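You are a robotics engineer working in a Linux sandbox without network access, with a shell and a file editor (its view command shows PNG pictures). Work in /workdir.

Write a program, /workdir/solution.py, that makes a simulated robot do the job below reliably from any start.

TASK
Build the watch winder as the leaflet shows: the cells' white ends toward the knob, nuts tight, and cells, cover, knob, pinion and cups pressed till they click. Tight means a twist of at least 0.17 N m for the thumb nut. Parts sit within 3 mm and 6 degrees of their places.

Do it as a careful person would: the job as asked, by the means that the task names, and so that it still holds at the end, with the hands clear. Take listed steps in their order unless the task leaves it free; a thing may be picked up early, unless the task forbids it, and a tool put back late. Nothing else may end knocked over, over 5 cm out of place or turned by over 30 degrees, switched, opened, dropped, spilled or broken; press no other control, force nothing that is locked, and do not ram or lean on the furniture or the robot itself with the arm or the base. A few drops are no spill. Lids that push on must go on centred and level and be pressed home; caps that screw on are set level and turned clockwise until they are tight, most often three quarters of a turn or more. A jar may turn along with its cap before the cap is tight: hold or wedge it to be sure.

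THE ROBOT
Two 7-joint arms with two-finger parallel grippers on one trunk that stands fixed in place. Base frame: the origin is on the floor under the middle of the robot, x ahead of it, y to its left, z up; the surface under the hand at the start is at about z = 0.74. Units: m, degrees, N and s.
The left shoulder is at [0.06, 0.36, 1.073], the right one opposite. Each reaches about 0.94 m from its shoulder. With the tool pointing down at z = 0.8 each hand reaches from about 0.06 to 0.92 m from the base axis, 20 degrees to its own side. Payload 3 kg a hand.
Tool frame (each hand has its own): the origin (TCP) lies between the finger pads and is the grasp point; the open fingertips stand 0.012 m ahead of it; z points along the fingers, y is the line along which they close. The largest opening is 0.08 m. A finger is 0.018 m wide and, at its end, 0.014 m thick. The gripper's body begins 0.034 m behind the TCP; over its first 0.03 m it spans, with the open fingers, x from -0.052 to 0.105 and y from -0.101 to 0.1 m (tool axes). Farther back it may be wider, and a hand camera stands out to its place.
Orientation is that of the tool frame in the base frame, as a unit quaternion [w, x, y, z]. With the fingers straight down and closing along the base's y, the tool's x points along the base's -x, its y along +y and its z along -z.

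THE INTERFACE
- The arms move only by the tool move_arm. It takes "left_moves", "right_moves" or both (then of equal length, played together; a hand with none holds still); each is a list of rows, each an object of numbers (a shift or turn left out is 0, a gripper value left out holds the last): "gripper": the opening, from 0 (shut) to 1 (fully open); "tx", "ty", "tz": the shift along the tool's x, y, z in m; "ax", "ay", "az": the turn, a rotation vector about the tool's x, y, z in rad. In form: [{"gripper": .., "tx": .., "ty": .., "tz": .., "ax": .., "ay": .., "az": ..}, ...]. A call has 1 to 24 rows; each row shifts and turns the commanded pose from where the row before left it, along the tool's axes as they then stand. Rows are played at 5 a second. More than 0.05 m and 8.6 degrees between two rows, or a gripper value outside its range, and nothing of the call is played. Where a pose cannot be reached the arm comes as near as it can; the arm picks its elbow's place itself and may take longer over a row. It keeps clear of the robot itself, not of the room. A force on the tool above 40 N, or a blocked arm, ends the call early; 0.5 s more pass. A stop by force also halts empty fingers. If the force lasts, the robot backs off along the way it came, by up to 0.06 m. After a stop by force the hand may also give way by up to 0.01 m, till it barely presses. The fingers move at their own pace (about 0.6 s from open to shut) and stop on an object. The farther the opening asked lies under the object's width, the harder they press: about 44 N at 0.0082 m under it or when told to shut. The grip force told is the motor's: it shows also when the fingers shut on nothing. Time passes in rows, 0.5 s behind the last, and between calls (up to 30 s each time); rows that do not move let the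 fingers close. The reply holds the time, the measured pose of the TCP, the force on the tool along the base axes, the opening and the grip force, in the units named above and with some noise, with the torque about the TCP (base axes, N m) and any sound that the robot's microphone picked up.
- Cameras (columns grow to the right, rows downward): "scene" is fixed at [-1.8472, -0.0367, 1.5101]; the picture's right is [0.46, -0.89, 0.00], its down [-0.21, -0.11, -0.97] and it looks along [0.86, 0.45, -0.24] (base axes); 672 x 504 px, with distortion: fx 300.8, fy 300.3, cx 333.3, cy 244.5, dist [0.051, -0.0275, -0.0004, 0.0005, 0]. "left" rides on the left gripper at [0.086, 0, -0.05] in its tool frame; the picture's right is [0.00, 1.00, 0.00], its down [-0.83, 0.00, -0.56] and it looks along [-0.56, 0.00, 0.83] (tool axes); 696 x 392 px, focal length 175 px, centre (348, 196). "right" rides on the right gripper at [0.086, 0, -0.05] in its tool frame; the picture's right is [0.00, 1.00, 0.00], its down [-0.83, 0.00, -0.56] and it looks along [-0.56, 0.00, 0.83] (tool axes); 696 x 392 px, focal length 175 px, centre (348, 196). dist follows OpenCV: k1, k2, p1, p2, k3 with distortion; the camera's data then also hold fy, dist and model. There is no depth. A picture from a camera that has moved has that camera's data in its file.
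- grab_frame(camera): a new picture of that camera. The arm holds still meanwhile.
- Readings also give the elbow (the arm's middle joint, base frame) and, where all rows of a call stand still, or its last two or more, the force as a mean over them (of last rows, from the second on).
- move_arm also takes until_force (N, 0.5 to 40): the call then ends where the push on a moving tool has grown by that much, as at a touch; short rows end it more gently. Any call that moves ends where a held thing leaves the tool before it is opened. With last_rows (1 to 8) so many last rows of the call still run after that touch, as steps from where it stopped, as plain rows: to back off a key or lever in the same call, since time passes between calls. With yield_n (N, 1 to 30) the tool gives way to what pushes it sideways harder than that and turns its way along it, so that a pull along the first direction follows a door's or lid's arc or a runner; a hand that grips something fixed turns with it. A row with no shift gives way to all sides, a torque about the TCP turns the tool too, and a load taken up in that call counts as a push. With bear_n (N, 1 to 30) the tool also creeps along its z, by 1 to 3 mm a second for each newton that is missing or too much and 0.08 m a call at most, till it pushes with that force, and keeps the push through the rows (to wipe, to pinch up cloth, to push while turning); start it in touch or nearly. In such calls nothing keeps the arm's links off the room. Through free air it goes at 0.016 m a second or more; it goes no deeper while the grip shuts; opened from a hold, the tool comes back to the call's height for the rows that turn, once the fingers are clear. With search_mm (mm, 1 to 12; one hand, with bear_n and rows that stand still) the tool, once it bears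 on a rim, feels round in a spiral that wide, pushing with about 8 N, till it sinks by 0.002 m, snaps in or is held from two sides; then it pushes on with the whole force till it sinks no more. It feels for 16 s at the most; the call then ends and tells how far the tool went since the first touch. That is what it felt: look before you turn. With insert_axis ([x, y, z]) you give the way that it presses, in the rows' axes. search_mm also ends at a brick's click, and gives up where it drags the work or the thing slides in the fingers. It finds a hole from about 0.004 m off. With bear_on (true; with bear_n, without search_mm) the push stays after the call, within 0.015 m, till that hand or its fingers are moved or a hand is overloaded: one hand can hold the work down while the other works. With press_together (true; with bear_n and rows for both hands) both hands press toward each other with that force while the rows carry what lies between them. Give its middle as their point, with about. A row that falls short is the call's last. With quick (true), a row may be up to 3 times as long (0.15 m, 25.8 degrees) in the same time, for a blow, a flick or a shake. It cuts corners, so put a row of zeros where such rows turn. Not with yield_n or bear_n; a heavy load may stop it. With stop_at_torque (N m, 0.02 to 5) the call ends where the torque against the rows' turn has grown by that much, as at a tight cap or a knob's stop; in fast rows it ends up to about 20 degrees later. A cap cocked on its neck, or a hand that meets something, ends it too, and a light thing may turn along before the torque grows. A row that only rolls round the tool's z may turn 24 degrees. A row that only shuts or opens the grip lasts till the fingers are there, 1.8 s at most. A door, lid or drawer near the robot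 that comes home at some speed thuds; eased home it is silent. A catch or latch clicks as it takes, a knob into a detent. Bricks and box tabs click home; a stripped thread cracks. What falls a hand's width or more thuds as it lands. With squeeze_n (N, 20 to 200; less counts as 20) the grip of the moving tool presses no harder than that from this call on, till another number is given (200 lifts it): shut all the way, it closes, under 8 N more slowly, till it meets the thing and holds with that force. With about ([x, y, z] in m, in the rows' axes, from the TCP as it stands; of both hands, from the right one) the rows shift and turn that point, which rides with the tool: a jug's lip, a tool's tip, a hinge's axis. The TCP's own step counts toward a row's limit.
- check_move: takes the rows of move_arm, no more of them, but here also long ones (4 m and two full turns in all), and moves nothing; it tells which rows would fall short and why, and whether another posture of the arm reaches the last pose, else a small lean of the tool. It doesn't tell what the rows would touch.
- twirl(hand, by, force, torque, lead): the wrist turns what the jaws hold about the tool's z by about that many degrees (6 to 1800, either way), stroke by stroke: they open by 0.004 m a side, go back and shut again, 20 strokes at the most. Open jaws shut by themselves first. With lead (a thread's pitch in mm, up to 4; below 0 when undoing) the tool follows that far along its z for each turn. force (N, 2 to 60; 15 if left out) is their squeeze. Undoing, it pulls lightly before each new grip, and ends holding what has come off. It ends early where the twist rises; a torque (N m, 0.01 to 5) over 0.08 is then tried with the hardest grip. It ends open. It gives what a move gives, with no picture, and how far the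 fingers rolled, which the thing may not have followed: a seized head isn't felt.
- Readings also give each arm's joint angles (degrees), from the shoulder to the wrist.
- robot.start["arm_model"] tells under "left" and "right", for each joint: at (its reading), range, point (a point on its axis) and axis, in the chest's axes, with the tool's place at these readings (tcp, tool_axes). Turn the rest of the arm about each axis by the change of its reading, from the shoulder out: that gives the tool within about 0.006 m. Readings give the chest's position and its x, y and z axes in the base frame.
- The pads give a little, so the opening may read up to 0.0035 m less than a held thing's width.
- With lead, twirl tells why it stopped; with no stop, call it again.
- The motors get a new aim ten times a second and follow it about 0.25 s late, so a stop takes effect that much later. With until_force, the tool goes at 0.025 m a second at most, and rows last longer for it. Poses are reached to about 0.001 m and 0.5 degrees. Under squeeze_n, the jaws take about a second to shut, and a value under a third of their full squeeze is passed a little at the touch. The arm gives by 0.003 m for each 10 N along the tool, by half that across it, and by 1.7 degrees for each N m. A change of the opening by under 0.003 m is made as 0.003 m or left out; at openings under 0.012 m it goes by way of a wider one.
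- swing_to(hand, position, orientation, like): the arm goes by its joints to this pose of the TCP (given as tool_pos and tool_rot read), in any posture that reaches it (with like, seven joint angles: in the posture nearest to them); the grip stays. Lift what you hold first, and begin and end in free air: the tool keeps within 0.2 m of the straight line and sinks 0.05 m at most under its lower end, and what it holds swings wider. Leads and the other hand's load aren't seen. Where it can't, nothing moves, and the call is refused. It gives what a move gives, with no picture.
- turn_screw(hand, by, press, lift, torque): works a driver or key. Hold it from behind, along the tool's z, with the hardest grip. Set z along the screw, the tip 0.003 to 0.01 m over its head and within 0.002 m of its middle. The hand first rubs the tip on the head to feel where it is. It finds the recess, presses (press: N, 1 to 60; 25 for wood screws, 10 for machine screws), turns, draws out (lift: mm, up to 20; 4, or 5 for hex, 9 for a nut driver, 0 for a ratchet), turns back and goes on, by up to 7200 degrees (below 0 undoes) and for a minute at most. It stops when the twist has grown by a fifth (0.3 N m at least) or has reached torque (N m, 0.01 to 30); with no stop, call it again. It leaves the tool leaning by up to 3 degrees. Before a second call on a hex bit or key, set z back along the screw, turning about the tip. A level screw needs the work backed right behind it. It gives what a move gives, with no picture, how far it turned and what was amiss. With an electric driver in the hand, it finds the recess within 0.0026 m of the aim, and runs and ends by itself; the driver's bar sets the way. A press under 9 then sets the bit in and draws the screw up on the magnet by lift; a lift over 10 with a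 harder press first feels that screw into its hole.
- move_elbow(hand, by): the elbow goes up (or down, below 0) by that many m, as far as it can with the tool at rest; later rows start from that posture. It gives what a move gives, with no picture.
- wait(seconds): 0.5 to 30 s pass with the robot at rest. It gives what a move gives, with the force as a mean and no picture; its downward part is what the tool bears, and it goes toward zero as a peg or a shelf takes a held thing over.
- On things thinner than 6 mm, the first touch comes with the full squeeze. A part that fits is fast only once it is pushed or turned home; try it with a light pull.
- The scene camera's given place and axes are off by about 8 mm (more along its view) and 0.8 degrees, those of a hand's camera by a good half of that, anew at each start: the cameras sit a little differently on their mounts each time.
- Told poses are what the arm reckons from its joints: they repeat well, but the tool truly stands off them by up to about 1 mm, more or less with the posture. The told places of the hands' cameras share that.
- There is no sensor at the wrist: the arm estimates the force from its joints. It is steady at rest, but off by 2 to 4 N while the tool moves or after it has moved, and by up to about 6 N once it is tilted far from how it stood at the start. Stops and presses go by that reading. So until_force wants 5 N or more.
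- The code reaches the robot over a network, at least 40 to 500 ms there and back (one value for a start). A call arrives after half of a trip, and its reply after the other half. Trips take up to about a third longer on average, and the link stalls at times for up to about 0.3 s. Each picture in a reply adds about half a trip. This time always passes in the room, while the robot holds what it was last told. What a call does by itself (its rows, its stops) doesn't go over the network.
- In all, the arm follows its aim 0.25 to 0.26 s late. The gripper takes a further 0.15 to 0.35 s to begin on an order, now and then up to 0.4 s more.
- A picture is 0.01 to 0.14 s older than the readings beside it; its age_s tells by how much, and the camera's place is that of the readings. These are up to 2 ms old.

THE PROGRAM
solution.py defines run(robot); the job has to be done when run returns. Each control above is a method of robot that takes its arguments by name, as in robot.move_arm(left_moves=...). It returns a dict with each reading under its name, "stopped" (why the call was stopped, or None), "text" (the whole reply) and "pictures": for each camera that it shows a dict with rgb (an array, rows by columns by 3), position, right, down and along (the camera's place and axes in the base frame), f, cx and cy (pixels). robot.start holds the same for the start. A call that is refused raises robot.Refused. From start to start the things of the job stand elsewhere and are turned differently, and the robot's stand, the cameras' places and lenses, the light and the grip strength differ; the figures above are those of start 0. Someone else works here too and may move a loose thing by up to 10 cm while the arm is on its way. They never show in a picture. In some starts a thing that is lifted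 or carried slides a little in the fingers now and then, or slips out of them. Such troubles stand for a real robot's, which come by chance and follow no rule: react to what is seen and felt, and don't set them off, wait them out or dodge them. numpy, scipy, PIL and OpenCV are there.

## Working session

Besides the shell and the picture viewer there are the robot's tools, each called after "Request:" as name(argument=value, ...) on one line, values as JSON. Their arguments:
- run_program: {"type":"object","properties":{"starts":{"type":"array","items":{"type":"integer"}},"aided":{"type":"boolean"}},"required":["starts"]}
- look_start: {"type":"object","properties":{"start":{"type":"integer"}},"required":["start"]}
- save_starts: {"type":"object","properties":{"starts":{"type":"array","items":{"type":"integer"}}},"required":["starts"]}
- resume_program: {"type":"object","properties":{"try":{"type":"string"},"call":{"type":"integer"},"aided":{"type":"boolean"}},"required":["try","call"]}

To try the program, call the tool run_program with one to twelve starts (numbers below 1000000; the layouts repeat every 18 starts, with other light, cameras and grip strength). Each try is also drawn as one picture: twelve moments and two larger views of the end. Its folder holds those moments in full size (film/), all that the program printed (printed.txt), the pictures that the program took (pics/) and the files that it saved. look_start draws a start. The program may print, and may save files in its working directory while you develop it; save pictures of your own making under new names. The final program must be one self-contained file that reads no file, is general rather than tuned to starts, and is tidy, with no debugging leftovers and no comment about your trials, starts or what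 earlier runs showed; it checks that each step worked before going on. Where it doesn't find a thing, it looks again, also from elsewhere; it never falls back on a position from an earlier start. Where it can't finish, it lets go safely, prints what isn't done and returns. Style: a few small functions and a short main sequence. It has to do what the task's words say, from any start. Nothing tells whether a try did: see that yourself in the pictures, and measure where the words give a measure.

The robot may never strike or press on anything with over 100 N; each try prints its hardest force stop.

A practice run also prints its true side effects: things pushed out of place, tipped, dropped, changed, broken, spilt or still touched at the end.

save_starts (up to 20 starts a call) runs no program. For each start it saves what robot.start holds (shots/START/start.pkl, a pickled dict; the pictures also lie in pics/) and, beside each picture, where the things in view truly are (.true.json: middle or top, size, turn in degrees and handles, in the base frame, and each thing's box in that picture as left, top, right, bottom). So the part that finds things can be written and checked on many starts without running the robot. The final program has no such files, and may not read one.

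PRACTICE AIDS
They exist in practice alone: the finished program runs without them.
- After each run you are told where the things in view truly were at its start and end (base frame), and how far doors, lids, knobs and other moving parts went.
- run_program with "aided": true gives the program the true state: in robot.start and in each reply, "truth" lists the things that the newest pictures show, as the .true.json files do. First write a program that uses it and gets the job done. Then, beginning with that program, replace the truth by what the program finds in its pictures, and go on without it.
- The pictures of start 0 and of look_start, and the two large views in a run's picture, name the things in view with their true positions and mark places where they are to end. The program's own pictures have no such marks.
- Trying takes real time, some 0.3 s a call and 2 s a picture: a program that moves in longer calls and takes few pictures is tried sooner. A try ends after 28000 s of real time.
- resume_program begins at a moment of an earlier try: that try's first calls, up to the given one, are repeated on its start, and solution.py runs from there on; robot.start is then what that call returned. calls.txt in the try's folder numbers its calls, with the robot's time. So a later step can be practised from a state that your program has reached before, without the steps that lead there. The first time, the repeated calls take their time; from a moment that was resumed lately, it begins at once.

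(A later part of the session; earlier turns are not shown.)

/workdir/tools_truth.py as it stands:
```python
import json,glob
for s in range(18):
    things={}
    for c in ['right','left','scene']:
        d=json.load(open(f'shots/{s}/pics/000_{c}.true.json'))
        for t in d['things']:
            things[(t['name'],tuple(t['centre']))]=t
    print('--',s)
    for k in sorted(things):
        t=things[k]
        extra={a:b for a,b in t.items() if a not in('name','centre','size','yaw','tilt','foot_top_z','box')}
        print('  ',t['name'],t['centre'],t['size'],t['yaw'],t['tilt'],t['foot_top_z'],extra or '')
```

View /workdir/pics/m0.png

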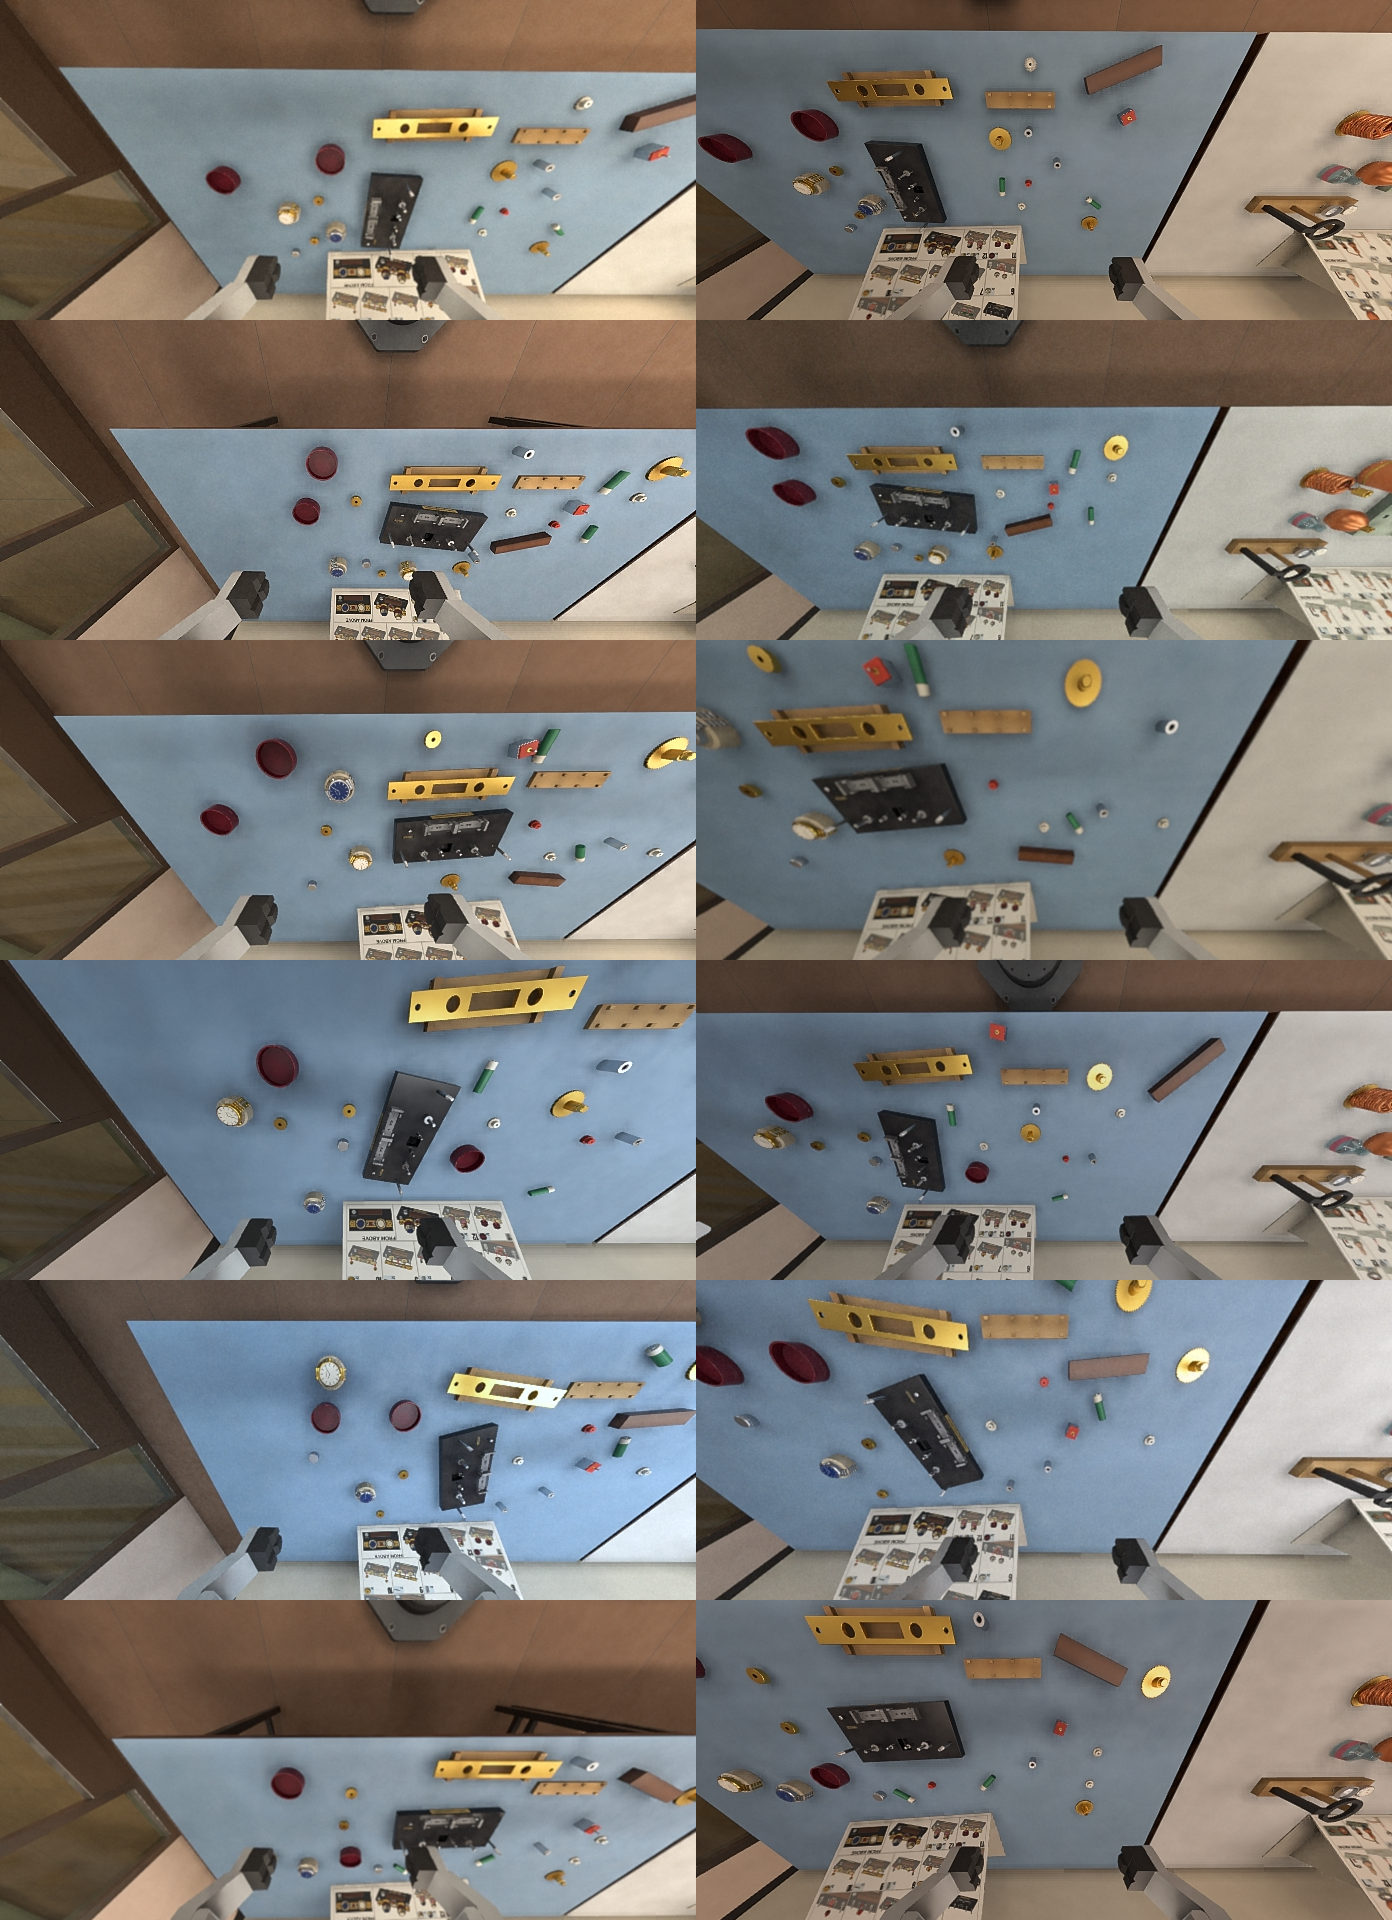

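View /workdir/pics/m1.png

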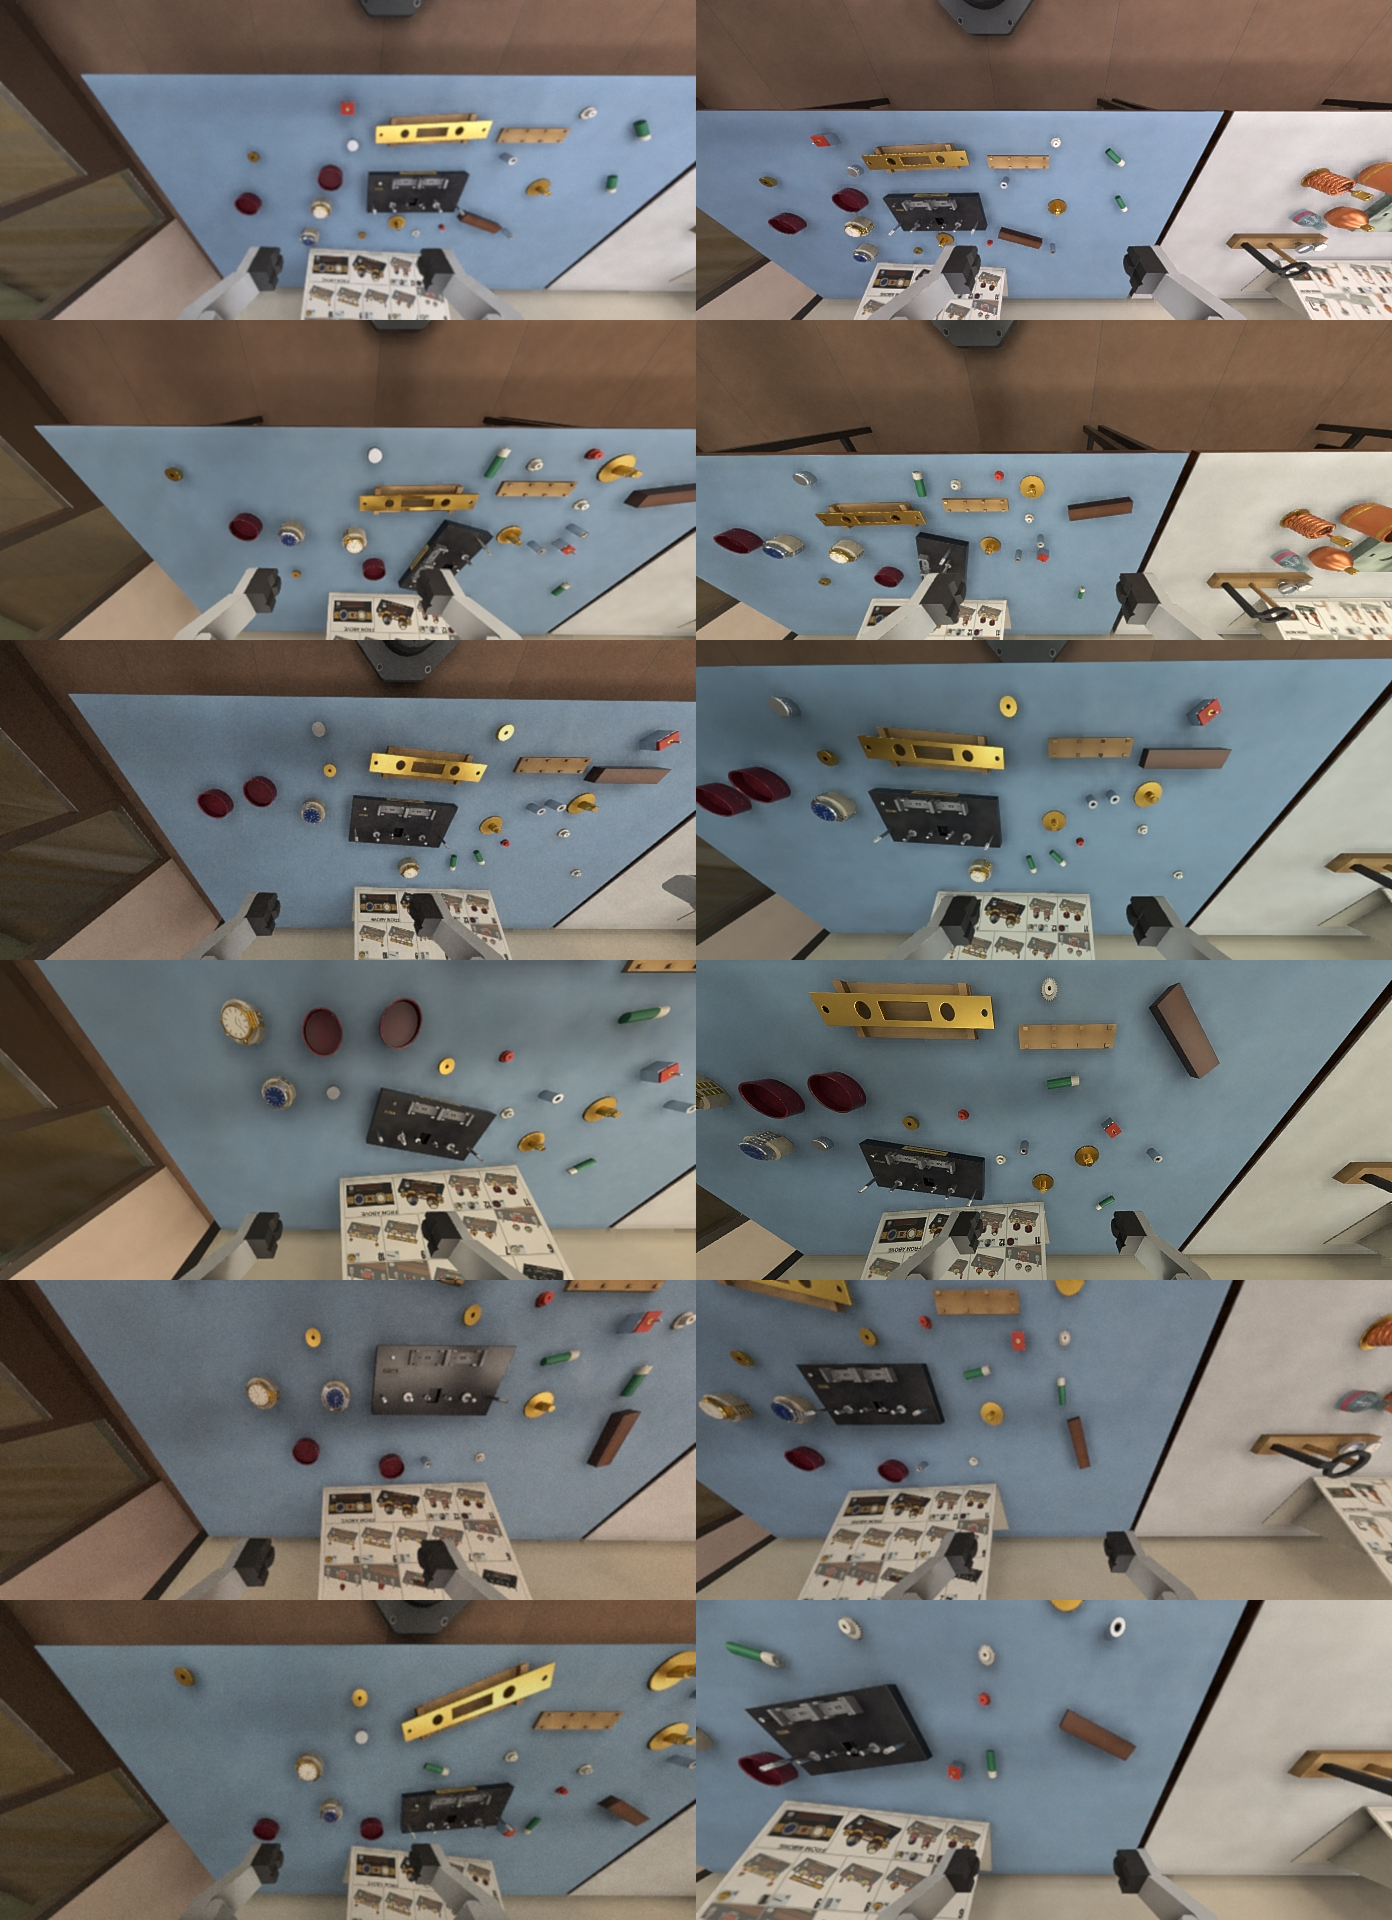

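View /workdir/pics/m2.png

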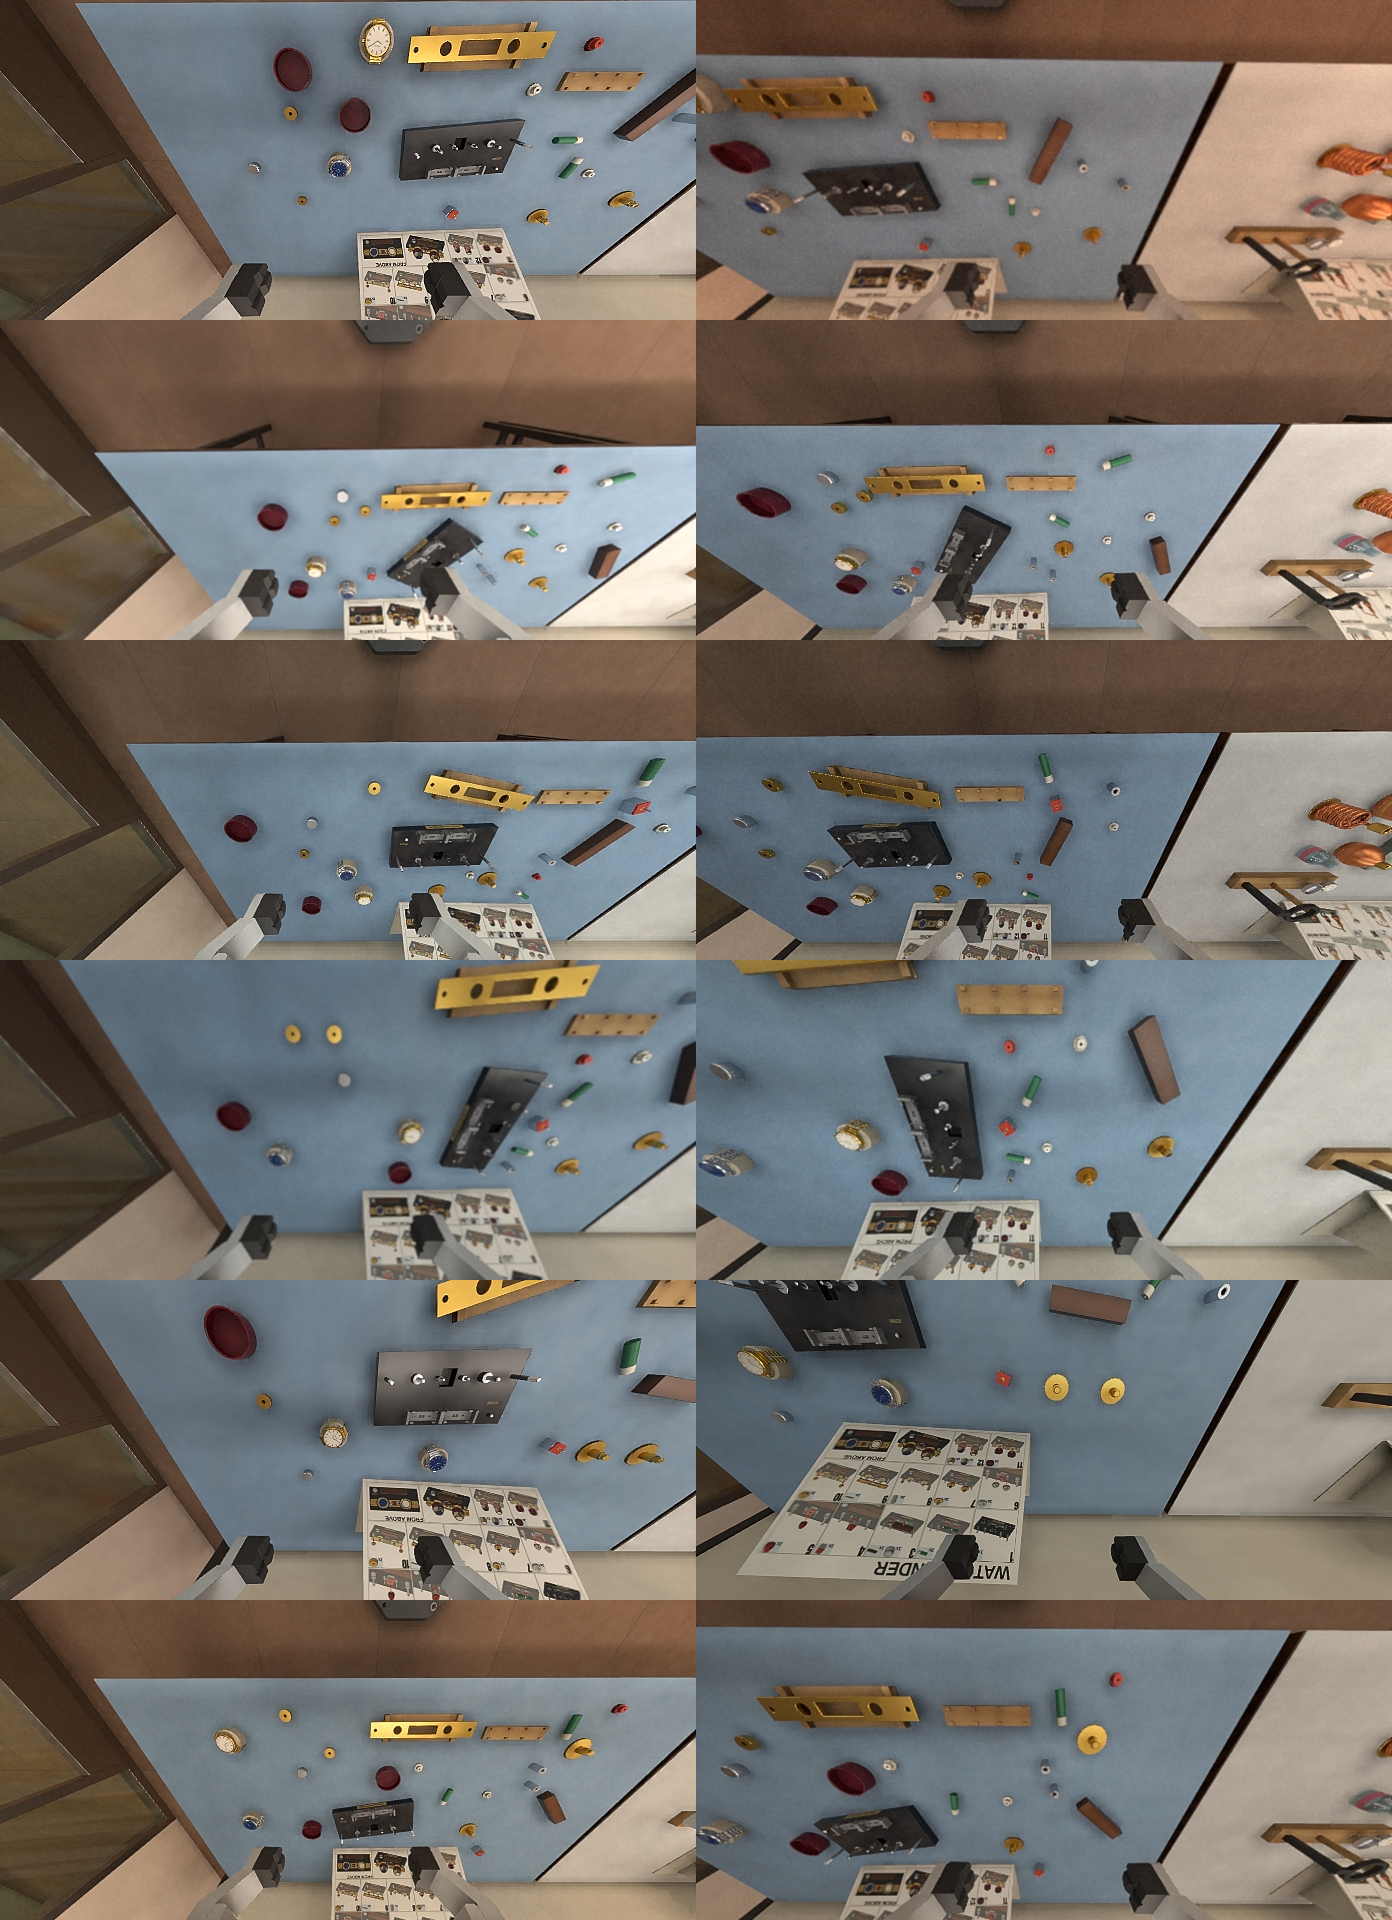

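```bash
cd /workdir; python3 tools_truth.py > truth_all.txt; grep -E "^--|winder base|bridge" truth_all.txt | paste - - - | awk '{$1=$1};1' | sed 's/\[0.216, 0.032, 0.006\]//; s/\[0.224, 0.11, 0.07\]//' ; python3 - <<'EOF'
import pickle,json,numpy as np,collections
R=collections.defaultdict(list)
for s in range(18):
    d=pickle.load(open(f'shots/{s}/start.pkl','rb'))
    print(s,d['left_tool_pos'],d['right_tool_pos'],d['chest position'],round(d['pictures']['left']['f'],1),round(d['pictures']['right']['f'],1),d['pictures']['left']['cx'],d['pictures']['left']['rgb'].shape, [k for k in d['pictures']['left'] if k not in ('position','right','down','along','f','cx','cy','age_s','rgb')])
    for c in ['right','left','scene']:
        for t in json.load(open(f'shots/{s}/pics/000_{c}.true.json'))['things']:
            R[t['name']].append(t['centre'])
for k,v in R.items():
    v=np.array(v); print(k,v.min(0),v.max(0))
EOF
```

```text
-- 0 brass bridge [0.523, -0.037, 0.757]  -89.0 0 [0.754, 0.76] winder base [0.734, -0.092, 0.775]  -3.0 0 [0.74, 0.81]
-- 1 brass bridge [0.535, -0.03, 0.757]  -90.0 0 [0.754, 0.76] winder base [0.656, -0.024, 0.775]  -98.0 0 [0.74, 0.81]
-- 2 brass bridge [0.5, -0.075, 0.757]  -88.0 0 [0.754, 0.76] winder base [0.612, -0.042, 0.775]  -84.0 0 [0.74, 0.81]
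-- 3 brass bridge [0.373, -0.18, 0.757]  -86.0 0 [0.754, 0.76] winder base [0.578, -0.262, 0.775]  -12.0 0 [0.74, 0.81]
-- 4 brass bridge [0.54, -0.099, 0.757]  -97.0 0 [0.754, 0.76] winder base [0.724, -0.105, 0.775]  -163.0 0 [0.74, 0.81]
-- 5 brass bridge [0.492, -0.032, 0.757]  -90.0 0 [0.754, 0.76] winder base [0.647, -0.077, 0.775]  -88.0 0 [0.74, 0.81]
-- 6 brass bridge [0.531, -0.016, 0.757]  -87.0 0 [0.754, 0.76] winder base [0.677, -0.019, 0.775]  -89.0 0 [0.74, 0.81]
-- 7 brass bridge [0.614, -0.073, 0.757]  -89.0 0 [0.754, 0.76] winder base [0.784, 0.02, 0.775]  -17.0 0 [0.74, 0.81]
-- 8 brass bridge [0.444, -0.099, 0.757]  -95.0 0 [0.754, 0.76] winder base [0.567, -0.13, 0.775]  -94.0 0 [0.74, 0.81]
-- 9 brass bridge [0.362, -0.108, 0.757]  -91.0 0 [0.754, 0.76] winder base [0.625, -0.181, 0.775]  -102.0 0 [0.74, 0.81]
-- 10 brass bridge [0.357, -0.199, 0.757]  -102.0 0 [0.754, 0.76] winder base [0.525, -0.13, 0.775]  -90.0 0 [0.74, 0.81]
-- 11 brass bridge [0.416, -0.102, 0.757]  -68.0 0 [0.754, 0.76] winder base [0.632, -0.061, 0.775]  -83.0 0 [0.74, 0.81]
-- 12 brass bridge [0.495, -0.095, 0.757]  -89.0 0 [0.754, 0.76] winder base [0.664, -0.072, 0.775]  95.0 0 [0.74, 0.81]
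-- 13 brass bridge [0.585, -0.019, 0.757]  -88.0 0 [0.754, 0.76] winder base [0.761, 0.02, 0.775]  -33.0 0 [0.74, 0.81]
-- 14 brass bridge [0.577, 0.044, 0.757]  -101.0 0 [0.754, 0.76] winder base [0.71, 0.005, 0.775]  -88.0 0 [0.74, 0.81]
-- 15 brass bridge [0.397, 0.001, 0.757]  -86.0 0 [0.754, 0.76] winder base [0.617, 0.059, 0.775]  -5.0 0 [0.74, 0.81]
-- 16 brass bridge [0.374, -0.053, 0.757]  -74.0 0 [0.754, 0.76] bridge rest [0.374, -0.053, 0.747] [0.16, 0.056, 0.014] -74.0 0 [0.74, 0.754]
winder base [0.51, -0.115, 0.775]  92.0 0 [0.74, 0.81] -- 17 brass bridge [0.53, -0.113, 0.757]  -90.0 0 [0.754, 0.76]
winder base [0.787, -0.193, 0.775]  -80.0 0 [0.74, 0.81]
0 [0.5938, 0.2412, 1.0765] [0.5396, -0.1915, 1.0328] [0.0001, -0.0001, 1.0729] 175.3 175.3 348.0 (392, 696, 3) []
1 [0.5123, 0.2627, 1.0805] [0.4757, -0.2277, 1.0372] [-0.0002, 0.0, 1.0729] 175.3 175.3 348.0 (392, 696, 3) []
2 [0.564, 0.2303, 1.0106] [0.4753, -0.2541, 1.0183] [-0.0, -0.0001, 1.073] 175.3 175.3 348.0 (392, 696, 3) []
3 [0.4052, 0.0666, 1.0749] [0.4984, -0.373, 1.0154] [0.0001, -0.0001, 1.0728] 175.3 175.3 348.0 (392, 696, 3) []
4 [0.6674, 0.1274, 1.0452] [0.5734, -0.3902, 1.0601] [-0.0, -0.0001, 1.0729] 175.3 175.3 348.0 (392, 696, 3) []
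5 [0.6368, 0.2187, 1.0721] [0.4424, -0.3026, 0.9868] [-0.0001, 0.0, 1.073] 175.3 175.3 348.0 (392, 696, 3) []
6 [0.4673, 0.2542, 1.0529] [0.5265, -0.1751, 1.0578] [0.0001, -0.0001, 1.0731] 175.3 175.3 348.0 (392, 696, 3) []
7 [0.4872, 0.2831, 1.0116] [0.5361, -0.2004, 0.9925] [0.0, 0.0001, 1.0733] 175.3 175.3 348.0 (392, 696, 3) []
8 [0.4788, 0.0788, 1.0112] [0.4578, -0.2506, 1.0474] [0.0, -0.0001, 1.073] 175.3 175.3 348.0 (392, 696, 3) []
9 [0.4806, 0.0651, 0.9843] [0.5565, -0.3369, 1.0246] [-0.0001, -0.0001, 1.0729] 175.3 175.3 348.0 (392, 696, 3) []
10 [0.5539, 0.1972, 1.0749] [0.5726, -0.2876, 1.0663] [-0.0, 0.0001, 1.0731] 175.3 175.3 348.0 (392, 696, 3) []
11 [0.6411, 0.2567, 0.984] [0.4658, -0.2981, 1.0085] [-0.0001, 0.0001, 1.073] 175.3 175.3 348.0 (392, 696, 3) []
12 [0.5531, 0.2817, 1.0164] [0.6138, -0.2999, 1.0717] [0.0, -0.0002, 1.073] 175.3 175.3 348.0 (392, 696, 3) []
13 [0.5382, 0.1979, 1.0115] [0.491, -0.1936, 1.0181] [-0.0001, 0.0001, 1.073] 175.3 175.3 348.0 (392, 696, 3) []
14 [0.5615, 0.3566, 1.0221] [0.5496, -0.2098, 1.0273] [-0.0001, -0.0001, 1.0732] 175.3 175.3 348.0 (392, 696, 3) []
15 [0.567, 0.2361, 0.9879] [0.5432, -0.2402, 1.0537] [0.0001, 0.0, 1.0731] 175.3 175.3 348.0 (392, 696, 3) []
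16 [0.665, 0.2166, 1.0859] [0.5478, -0.2747, 1.0278] [-0.0, -0.0001, 1.0729] 175.3 175.3 348.0 (392, 696, 3) []
17 [0.5743, 0.1841, 0.9954] [0.5298, -0.2685, 1.0791] [-0.0001, -0.0002, 1.073] 175.3 175.3 348.0 (392, 696, 3) []
winder base [ 0.51  -0.262  0.775] [0.787 0.059 0.775]
motor [ 0.318 -0.18   0.759] [0.924 0.404 0.759]
small gear [ 0.341 -0.095  0.747] [0.822 0.502 0.747]
large gear [ 0.359 -0.041  0.756] [0.885 0.472 0.756]
spacer [ 0.329 -0.106  0.754] [0.856 0.48  0.754]
brass bridge [ 0.357 -0.199  0.757] [0.614 0.044 0.757]
gold watch [ 0.457 -0.576  0.758] [ 0.883 -0.05   0.758]
silver watch [ 0.497 -0.545  0.758] [ 0.892 -0.096  0.758]
cell [ 0.436 -0.149  0.747] [0.895 0.445 0.747]
cell cover [0.382 0.183 0.75 ] [0.789 0.496 0.75 ]
red pinion [ 0.413 -0.079  0.747] [0.82  0.31  0.747]
thumb nut [ 0.377 -0.544  0.747] [0.872 0.023 0.747]
watch cup [ 0.44  -0.439  0.754] [ 0.469 -0.375  0.754]
speed knob [ 0.686 -0.361  0.748] [ 0.686 -0.361  0.748]
leaflet [ 0.805 -0.032  0.873] [ 0.805 -0.032  0.873]
bridge rest [ 0.374 -0.053  0.747] [ 0.374 -0.053  0.747]
```

```bash
cd /workdir; cat shots/16/pics/*.true.json | python3 -c "
import sys,json,re
txt=sys.stdin.read()
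dec=json.JSONDecoder(); i=0
while i<len(txt):
    d,j=dec.raw_decode(txt,i); i=j
    while i<len(txt) and txt[i].isspace(): i+=1
    for t in d['things']: print(t)
    print()
"
grep -E "cup|knob|leaflet|rest" truth_all.txt
python3 - <<'EOF'
import pickle,numpy as np
d=pickle.load(open('shots/0/start.pkl','rb'))
p=d['pictures']['right']
for u,v in [(328,253),(478,251)]:
    r=p['along']+p['right']*(u-p['cx'])/p['f']+p['down']*(v-p['cy'])/p['f']
    print(p['position']+r*(0.74-p['position'][2])/r[2])
EOF
```

```text
{'name': 'winder base', 'centre': [0.51, -0.115, 0.775], 'size': [0.224, 0.11, 0.07], 'yaw': 92.0, 'tilt': 0, 'foot_top_z': [0.74, 0.81], 'box': [18, 0, 230, 72]}
{'name': 'motor', 'centre': [0.608, 0.137, 0.759], 'size': [0.02, 0.024, 0.038], 'yaw': -22.0, 'tilt': 0, 'foot_top_z': [0.74, 0.778], 'box': [300, 90, 317, 107]}
{'name': 'large gear', 'centre': [0.631, 0.353, 0.756], 'size': [0.047, 0.047, 0.032], 'yaw': -141.0, 'tilt': 0, 'foot_top_z': [0.74, 0.772], 'box': [404, 98, 429, 124]}
{'name': 'spacer', 'centre': [0.493, 0.48, 0.754], 'size': [0.016, 0.016, 0.029], 'yaw': 82.0, 'tilt': 0, 'foot_top_z': [0.74, 0.769], 'box': [507, 4, 534, 24]}
{'name': 'large gear', 'centre': [0.625, 0.239, 0.756], 'size': [0.047, 0.047, 0.032], 'yaw': 171.0, 'tilt': 0, 'foot_top_z': [0.74, 0.772], 'box': [348, 94, 373, 121]}
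{'name': 'brass bridge', 'centre': [0.374, -0.053, 0.757], 'size': [0.216, 0.032, 0.006], 'yaw': -74.0, 'tilt': 0, 'foot_top_z': [0.754, 0.76]}
{'name': 'gold watch', 'centre': [0.586, -0.299, 0.758], 'size': [0.052, 0.052, 0.037], 'yaw': 24.0, 'tilt': 0, 'foot_top_z': [0.74, 0.777], 'box': [41, 66, 98, 100]}
{'name': 'silver watch', 'centre': [0.636, -0.096, 0.758], 'size': [0.052, 0.052, 0.037], 'yaw': -66.0, 'tilt': 0, 'foot_top_z': [0.74, 0.777], 'box': [174, 98, 212, 129]}
{'name': 'cell', 'centre': [0.474, 0.386, 0.747], 'size': [0.05, 0.014, 0.014], 'yaw': -32.0, 'tilt': 0, 'foot_top_z': [0.74, 0.754], 'box': [445, 0, 465, 20]}
{'name': 'cell', 'centre': [0.462, 0.166, 0.747], 'size': [0.05, 0.014, 0.014], 'yaw': 34.0, 'tilt': 0, 'foot_top_z': [0.74, 0.754], 'box': [318, 0, 330, 9]}
{'name': 'cell cover', 'centre': [0.506, 0.286, 0.75], 'size': [0.125, 0.028, 0.021], 'yaw': -97.0, 'tilt': 0, 'foot_top_z': [0.74, 0.761], 'box': [353, 5, 436, 45]}
{'name': 'watch cup', 'centre': [0.44, -0.439, 0.754], 'size': [0.058, 0.058, 0.027], 'yaw': 83.0, 'tilt': 0, 'foot_top_z': [0.74, 0.767]}
{'name': 'thumb nut', 'centre': [0.53, -0.418, 0.747], 'size': [0.024, 0.024, 0.013], 'yaw': 136.0, 'tilt': 0, 'foot_top_z': [0.74, 0.753]}
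{'name': 'speed knob', 'centre': [0.686, -0.361, 0.748], 'size': [0.024, 0.024, 0.016], 'yaw': -25.0, 'tilt': 0, 'foot_top_z': [0.74, 0.756], 'box': [76, 131, 98, 143]}
{'name': 'leaflet', 'centre': [0.805, -0.032, 0.873], 'size': [0.42, 0.193, 0.265], 'yaw': -93.0, 'tilt': 0, 'foot_top_z': [0.74, 1.005], 'box': [40, 142, 335, 305]}
{'name': 'bridge rest', 'centre': [0.374, -0.053, 0.747], 'size': [0.16, 0.056, 0.014], 'yaw': -74.0, 'tilt': 0, 'foot_top_z': [0.74, 0.754]}

{'name': 'winder base', 'centre': [0.51, -0.115, 0.775], 'size': [0.224, 0.11, 0.07], 'yaw': 92.0, 'tilt': 0, 'foot_top_z': [0.74, 0.81], 'box': [373, 68, 541, 146]}
{'name': 'motor', 'centre': [0.608, 0.137, 0.759], 'size': [0.02, 0.024, 0.038], 'yaw': -22.0, 'tilt': 0, 'foot_top_z': [0.74, 0.778], 'box': [538, 157, 567, 175]}
{'name': 'large gear', 'centre': [0.631, 0.353, 0.756], 'size': [0.047, 0.047, 0.032], 'yaw': -141.0, 'tilt': 0, 'foot_top_z': [0.74, 0.772], 'box': [624, 163, 665, 185]}
{'name': 'spacer', 'centre': [0.493, 0.48, 0.754], 'size': [0.016, 0.016, 0.029], 'yaw': 82.0, 'tilt': 0, 'foot_top_z': [0.74, 0.769]}
{'name': 'large gear', 'centre': [0.625, 0.239, 0.756], 'size': [0.047, 0.047, 0.032], 'yaw': 171.0, 'tilt': 0, 'foot_top_z': [0.74, 0.772], 'box': [575, 160, 610, 182]}
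{'name': 'brass bridge', 'centre': [0.374, -0.053, 0.757], 'size': [0.216, 0.032, 0.006], 'yaw': -74.0, 'tilt': 0, 'foot_top_z': [0.754, 0.76], 'box': [436, 0, 545, 38]}
{'name': 'gold watch', 'centre': [0.586, -0.299, 0.758], 'size': [0.052, 0.052, 0.037], 'yaw': 24.0, 'tilt': 0, 'foot_top_z': [0.74, 0.777], 'box': [319, 138, 348, 168]}
{'name': 'silver watch', 'centre': [0.636, -0.096, 0.758], 'size': [0.052, 0.052, 0.037], 'yaw': -66.0, 'tilt': 0, 'foot_top_z': [0.74, 0.777], 'box': [418, 164, 448, 192]}
{'name': 'cell', 'centre': [0.474, 0.386, 0.747], 'size': [0.05, 0.014, 0.014], 'yaw': -32.0, 'tilt': 0, 'foot_top_z': [0.74, 0.754]}
{'name': 'cell', 'centre': [0.462, 0.166, 0.747], 'size': [0.05, 0.014, 0.014], 'yaw': 34.0, 'tilt': 0, 'foot_top_z': [0.74, 0.754], 'box': [619, 58, 642, 95]}
{'name': 'cell cover', 'centre': [0.506, 0.286, 0.75], 'size': [0.125, 0.028, 0.021], 'yaw': -97.0, 'tilt': 0, 'foot_top_z': [0.74, 0.761], 'box': [631, 94, 696, 123]}
{'name': 'watch cup', 'centre': [0.44, -0.439, 0.754], 'size': [0.058, 0.058, 0.027], 'yaw': 83.0, 'tilt': 0, 'foot_top_z': [0.74, 0.767], 'box': [204, 25, 257, 80]}
{'name': 'thumb nut', 'centre': [0.53, -0.418, 0.747], 'size': [0.024, 0.024, 0.013], 'yaw': 136.0, 'tilt': 0, 'foot_top_z': [0.74, 0.753], 'box': [256, 113, 272, 129]}
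{'name': 'speed knob', 'centre': [0.686, -0.361, 0.748], 'size': [0.024, 0.024, 0.016], 'yaw': -25.0, 'tilt': 0, 'foot_top_z': [0.74, 0.756], 'box': [302, 189, 314, 201]}
{'name': 'leaflet', 'centre': [0.805, -0.032, 0.873], 'size': [0.42, 0.193, 0.265], 'yaw': -93.0, 'tilt': 0, 'foot_top_z': [0.74, 1.005], 'box': [355, 198, 614, 373]}
{'name': 'bridge rest', 'centre': [0.374, -0.053, 0.747], 'size': [0.16, 0.056, 0.014], 'yaw': -74.0, 'tilt': 0, 'foot_top_z': [0.74, 0.754], 'box': [452, 0, 580, 43]}

{'name': 'winder base', 'centre': [0.51, -0.115, 0.775], 'size': [0.224, 0.11, 0.07], 'yaw': 92.0, 'tilt': 0, 'foot_top_z': [0.74, 0.81], 'box': [583, 190, 597, 196]}
{'name': 'motor', 'centre': [0.608, 0.137, 0.759], 'size': [0.02, 0.024, 0.038], 'yaw': -22.0, 'tilt': 0, 'foot_top_z': [0.74, 0.778]}
{'name': 'large gear', 'centre': [0.631, 0.353, 0.756], 'size': [0.047, 0.047, 0.032], 'yaw': -141.0, 'tilt': 0, 'foot_top_z': [0.74, 0.772]}
{'name': 'spacer', 'centre': [0.493, 0.48, 0.754], 'size': [0.016, 0.016, 0.029], 'yaw': 82.0, 'tilt': 0, 'foot_top_z': [0.74, 0.769]}
{'name': 'large gear', 'centre': [0.625, 0.239, 0.756], 'size': [0.047, 0.047, 0.032], 'yaw': 171.0, 'tilt': 0, 'foot_top_z': [0.74, 0.772]}
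{'name': 'brass bridge', 'centre': [0.374, -0.053, 0.757], 'size': [0.216, 0.032, 0.006], 'yaw': -74.0, 'tilt': 0, 'foot_top_z': [0.754, 0.76]}
{'name': 'gold watch', 'centre': [0.586, -0.299, 0.758], 'size': [0.052, 0.052, 0.037], 'yaw': 24.0, 'tilt': 0, 'foot_top_z': [0.74, 0.777]}
{'name': 'silver watch', 'centre': [0.636, -0.096, 0.758], 'size': [0.052, 0.052, 0.037], 'yaw': -66.0, 'tilt': 0, 'foot_top_z': [0.74, 0.777]}
{'name': 'cell', 'centre': [0.474, 0.386, 0.747], 'size': [0.05, 0.014, 0.014], 'yaw': -32.0, 'tilt': 0, 'foot_top_z': [0.74, 0.754]}
{'name': 'cell', 'centre': [0.462, 0.166, 0.747], 'size': [0.05, 0.014, 0.014], 'yaw': 34.0, 'tilt': 0, 'foot_top_z': [0.74, 0.754]}
{'name': 'cell cover', 'centre': [0.506, 0.286, 0.75], 'size': [0.125, 0.028, 0.021], 'yaw': -97.0, 'tilt': 0, 'foot_top_z': [0.74, 0.761]}
{'name': 'watch cup', 'centre': [0.44, -0.439, 0.754], 'size': [0.058, 0.058, 0.027], 'yaw': 83.0, 'tilt': 0, 'foot_top_z': [0.74, 0.767]}
{'name': 'thumb nut', 'centre': [0.53, -0.418, 0.747], 'size': [0.024, 0.024, 0.013], 'yaw': 136.0, 'tilt': 0, 'foot_top_z': [0.74, 0.753]}
{'name': 'speed knob', 'centre': [0.686, -0.361, 0.748], 'size': [0.024, 0.024, 0.016], 'yaw': -25.0, 'tilt': 0, 'foot_top_z': [0.74, 0.756]}
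{'name': 'leaflet', 'centre': [0.805, -0.032, 0.873], 'size': [0.42, 0.193, 0.265], 'yaw': -93.0, 'tilt': 0, 'foot_top_z': [0.74, 1.005], 'box': [554, 173, 581, 195]}
{'name': 'bridge rest', 'centre': [0.374, -0.053, 0.747], 'size': [0.16, 0.056, 0.014], 'yaw': -74.0, 'tilt': 0, 'foot_top_z': [0.74, 0.754]}

   watch cup [0.469, -0.375, 0.754] [0.058, 0.058, 0.027] -171.0 0 [0.74, 0.767] 
   bridge rest [0.374, -0.053, 0.747] [0.16, 0.056, 0.014] -74.0 0 [0.74, 0.754] 
   leaflet [0.805, -0.032, 0.873] [0.42, 0.193, 0.265] -93.0 0 [0.74, 1.005] 
   speed knob [0.686, -0.361, 0.748] [0.024, 0.024, 0.016] -25.0 0 [0.74, 0.756] 
   watch cup [0.44, -0.439, 0.754] [0.058, 0.058, 0.027] 83.0 0 [0.74, 0.767] 
[ 0.89624339 -0.25173822  0.74      ]
[0.88658235 0.19996241 0.74      ]
```

```bash
mkdir -p /workdir/dev; cd /workdir/dev; cat > xlib.py <<'EOF'
import numpy as np, cv2, pickle, json
from scipy.spatial.transform import Rotation as Rot

DOWN = np.array([[-1.,0,0],[0,1,0],[0,0,-1]])
def Rz(deg): return Rot.from_euler('z',deg,degrees=True).as_matrix()
def Ry(deg): return Rot.from_euler('y',deg,degrees=True).as_matrix()
def Rx(deg): return Rot.from_euler('x',deg,degrees=True).as_matrix()
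def q2m(q): return Rot.from_quat([q[1],q[2],q[3],q[0]]).as_matrix()
def m2q(R):
    x,y,z,w=Rot.from_matrix(R).as_quat(); return [w,x,y,z]
CAM=np.array([0.086,0,-0.05])
class X:
    def __init__(s,robot):
        s.r=robot; s.last=robot.start; s.n=0; s.log=[]
        s.truth=robot.start.get('truth')
    def upd(s,rep,show=False):
        s.last={**s.last,**rep}
        if rep.get('truth'): s.truth=rep['truth']
        if show: print(rep['text'])
        return rep
    def pose(s,h): return np.array(s.last[h+'_tool_pos']),q2m(s.last[h+'_tool_rot'])
    def rows(s,h,p,R=None,step=0.04,ang=8.0,grip=None):
        p0,R0=s.pose(h)
        if R is None: R=R0
        rv=Rot.from_matrix(R0.T@R).as_rotvec()
        n=int(max(1,np.ceil(np.linalg.norm(p-p0)/step),np.ceil(np.degrees(np.linalg.norm(rv))/ang)))
        out=[];Rc=R0
        for i in range(n):
            t=Rc.T@(p-p0)/n
            row=dict(tx=t[0],ty=t[1],tz=t[2],ax=rv[0]/n,ay=rv[1]/n,az=rv[2]/n)
            if grip is not None: row['gripper']=grip
            out.append({k:float(v) for k,v in row.items()}); Rc=Rc@Rot.from_rotvec(rv/n).as_matrix()
        return out
    def go(s,h,p,R=None,step=0.04,ang=8.0,grip=None,show=False,**kw):
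        p=np.array(p,float)
        rows=s.rows(h,p,R,step,ang,grip)
        for i in range(0,len(rows),24):
            rep=s.upd(s.r.move_arm(**{h+'_moves':rows[i:i+24]},**kw),show)
            if rep['stopped']: print('stopped',rep['stopped']); break
        return rep
    def grip(s,h,w,**kw):
        return s.upd(s.r.move_arm(**{h+'_moves':[dict(gripper=w/0.08)]},**kw))
    def snap(s,h,name):
        rep=s.upd(s.r.grab_frame(camera=h)); pic=dict(rep['pictures'][h])
        pic['tool_pos'],pic['tool_R']=s.pose(h); pic['truth']=rep.get('truth'); pic['grip']=s.last[h+'_grip_width']
        pickle.dump(pic,open(f'v_{name}.pkl','wb'))
        cv2.imwrite(f'v_{name}.png',pic['rgb'][:,:,::-1])
        return pic
    def camgo(s,h,c,R,**kw): return s.go(h,np.array(c)-R@CAM,R,**kw)
EOF
cat > t1.py <<'EOF'
def run(robot):
    x=X(robot)
    print(robot.start.keys())
    x.go('left',[0.5,0.45,1.05],DOWN,show=True)
    R=Rz(-3)@Ry(-28)@DOWN
    n=Rz(-3)@np.array([-0.88,0,0.47]); up=Rz(-3)@np.array([0.47,0,0.88]); lat=Rz(-3)@np.array([0,1.,0])
    c=np.array([0.78,-0.032,0.873])
    x.camgo('right',c+n*0.25,R,show=True); x.snap('right','far')
    for i,v in enumerate([0.10,0.03,-0.04]):
        for j,u in enumerate([0.13,0,-0.13]):
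            x.camgo('right',c+n*0.16+up*(v+0.03)+lat*u,R); x.snap('right',f'l{i}{j}')
    print(x.last['text'])
EOF
cat xlib.py t1.py > ../solution.py
```

```text
(no output)
```

Request:
run_program(starts=[16], aided=true)

```text
start 16: the program ran to its end; ended at 25 s after 21 calls; force stops 0; side effects: none; picture: runs/002_start16/film.png
truly, at the start (base frame, m): winder base middle [0.51, -0.115, 0.775], turned 92.0 degrees; motor middle [0.608, 0.137, 0.759], turned -22.0 degrees; large gear middle [0.631, 0.353, 0.756], turned -141.0 degrees; spacer middle [0.493, 0.48, 0.754], turned 82.0 degrees; large gear middle [0.625, 0.239, 0.756], turned 171.0 degrees; brass bridge middle [0.374, -0.053, 0.757], turned -74.0 degrees; gold watch middle [0.586, -0.299, 0.758], turned 24.0 degrees; silver watch middle [0.636, -0.096, 0.758], turned -66.0 degrees; cell middle [0.474, 0.386, 0.747], turned -32.0 degrees; cell middle [0.462, 0.166, 0.747], turned 34.0 degrees; cell cover middle [0.506, 0.286, 0.75], turned -97.0 degrees; watch cup middle [0.44, -0.439, 0.754], turned 83.0 degrees; thumb nut middle [0.53, -0.418, 0.747], turned 136.0 degrees; speed knob middle [0.686, -0.361, 0.748], turned -25.0 degrees; leaflet middle [0.805, -0.032, 0.873], turned -93.0 degrees; bridge rest middle [0.374, -0.053, 0.747], turned -74.0 degrees
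truly, at the end (base frame, m): winder base middle [0.51, -0.115, 0.775], turned 92.0 degrees; motor middle [0.608, 0.137, 0.759], turned -22.0 degrees; large gear middle [0.631, 0.353, 0.756], turned -141.0 degrees; spacer middle [0.493, 0.48, 0.754], turned 82.0 degrees; large gear middle [0.625, 0.239, 0.756], turned 171.0 degrees; gold watch middle [0.586, -0.299, 0.758], turned 24.0 degrees; silver watch middle [0.636, -0.096, 0.758], turned -66.0 degrees; cell middle [0.474, 0.386, 0.747], turned -32.0 degrees; cell middle [0.462, 0.166, 0.747], turned 34.0 degrees; cell cover middle [0.506, 0.286, 0.75], turned -97.0 degrees; speed knob middle [0.686, -0.361, 0.748], turned -25.0 degrees; leaflet middle [0.805, -0.032, 0.873], turned -93.0 degrees
dict_keys(['stopped', 'text', 'clock', 'left_tool_pos', 'left_tool_rot', 'left_contact_force', 'left_ft_torque', 'left_grip_width', 'left_grasp_force', 'left_joint angles', 'left_elbow', 'right_tool_pos', 'right_tool_rot', 'right_contact_force', 'right_ft_torque', 'right_grip_width', 'right_grasp_force', 'right_joint angles', 'right_elbow', 'chest position', 'chest axes', 'truth', 'pictures', 'arm_model'])
clock: 2.2
left_tool_pos: [0.4995, 0.4499, 1.0498]
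left_tool_rot: [0.0, 0.0, 1.0, -0.001]
left_contact_force: [0.8, -0.7, -0.3]
left_ft_torque: [0.14, 0.09, 0.11]
left_grip_width: 0.0801
left_grasp_force: 0.1
left_joint angles: [-3.3, -15.7, -8.0, 139.0, -2.5, 56.6, -9.7]
left_elbow: [0.052, 0.3712, 1.399]
right_tool_pos: [0.5481, -0.2745, 1.0276]
right_tool_rot: [-0.001, 0.001, 1.0, 0.0]
right_contact_force: [0.2, 0.5, -0.3]
right_ft_torque: [-0.1, -0.07, 0.18]
right_grip_width: 0.0801
right_grasp_force: 0.1
right_joint angles: [5.4, -6.0, 4.4, 132.3, 0.6, 53.7, 9.5]
right_elbow: [0.108, -0.349, 1.3958]
left joints allow a turn about the tool's z of: [240.0, -130.0]
chest position: [0.0002, -0.0002, 1.0729]
chest axes: [[1.0, 0.0002, -0.0002], [-0.0002, 1.0, 0.0001], [0.0002, -0.0001, 1.0]]
clock: 4.9
left_tool_pos: [0.4998, 0.4504, 1.0501]
left_tool_rot: [0.0, 0.0, 1.0, 0.0]
left_contact_force: [-1.2, 0.2, -1.8]
left_ft_torque: [0.08, -0.09, 0.08]
left_grip_width: 0.0801
left_grasp_force: 0.1
left_joint angles: [-3.4, -15.7, -7.9, 138.9, -2.6, 56.7, -9.6]
left_elbow: [0.0532, 0.3708, 1.3991]
right_tool_pos: [0.6593, -0.027, 0.9872]
right_tool_rot: [0.24, 0.025, 0.97, -0.005]
right_contact_force: [-1.4, 2.4, -2.5]
right_ft_torque: [-0.32, -0.11, 0.09]
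right_grip_width: 0.0801
right_grasp_force: 0.0
right_joint angles: [23.4, 20.5, 7.0, 110.8, -36.0, 29.6, 61.2]
right_elbow: [0.2279, -0.2759, 1.3401]
right joints allow a turn about the tool's z of: [60.0, -280.0]
chest position: [-0.0, -0.0, 1.0729]
chest axes: [[1.0, 0.0, 0.0], [0.0, 1.0, 0.0], [0.0, 0.0, 1.0]]
taken
```

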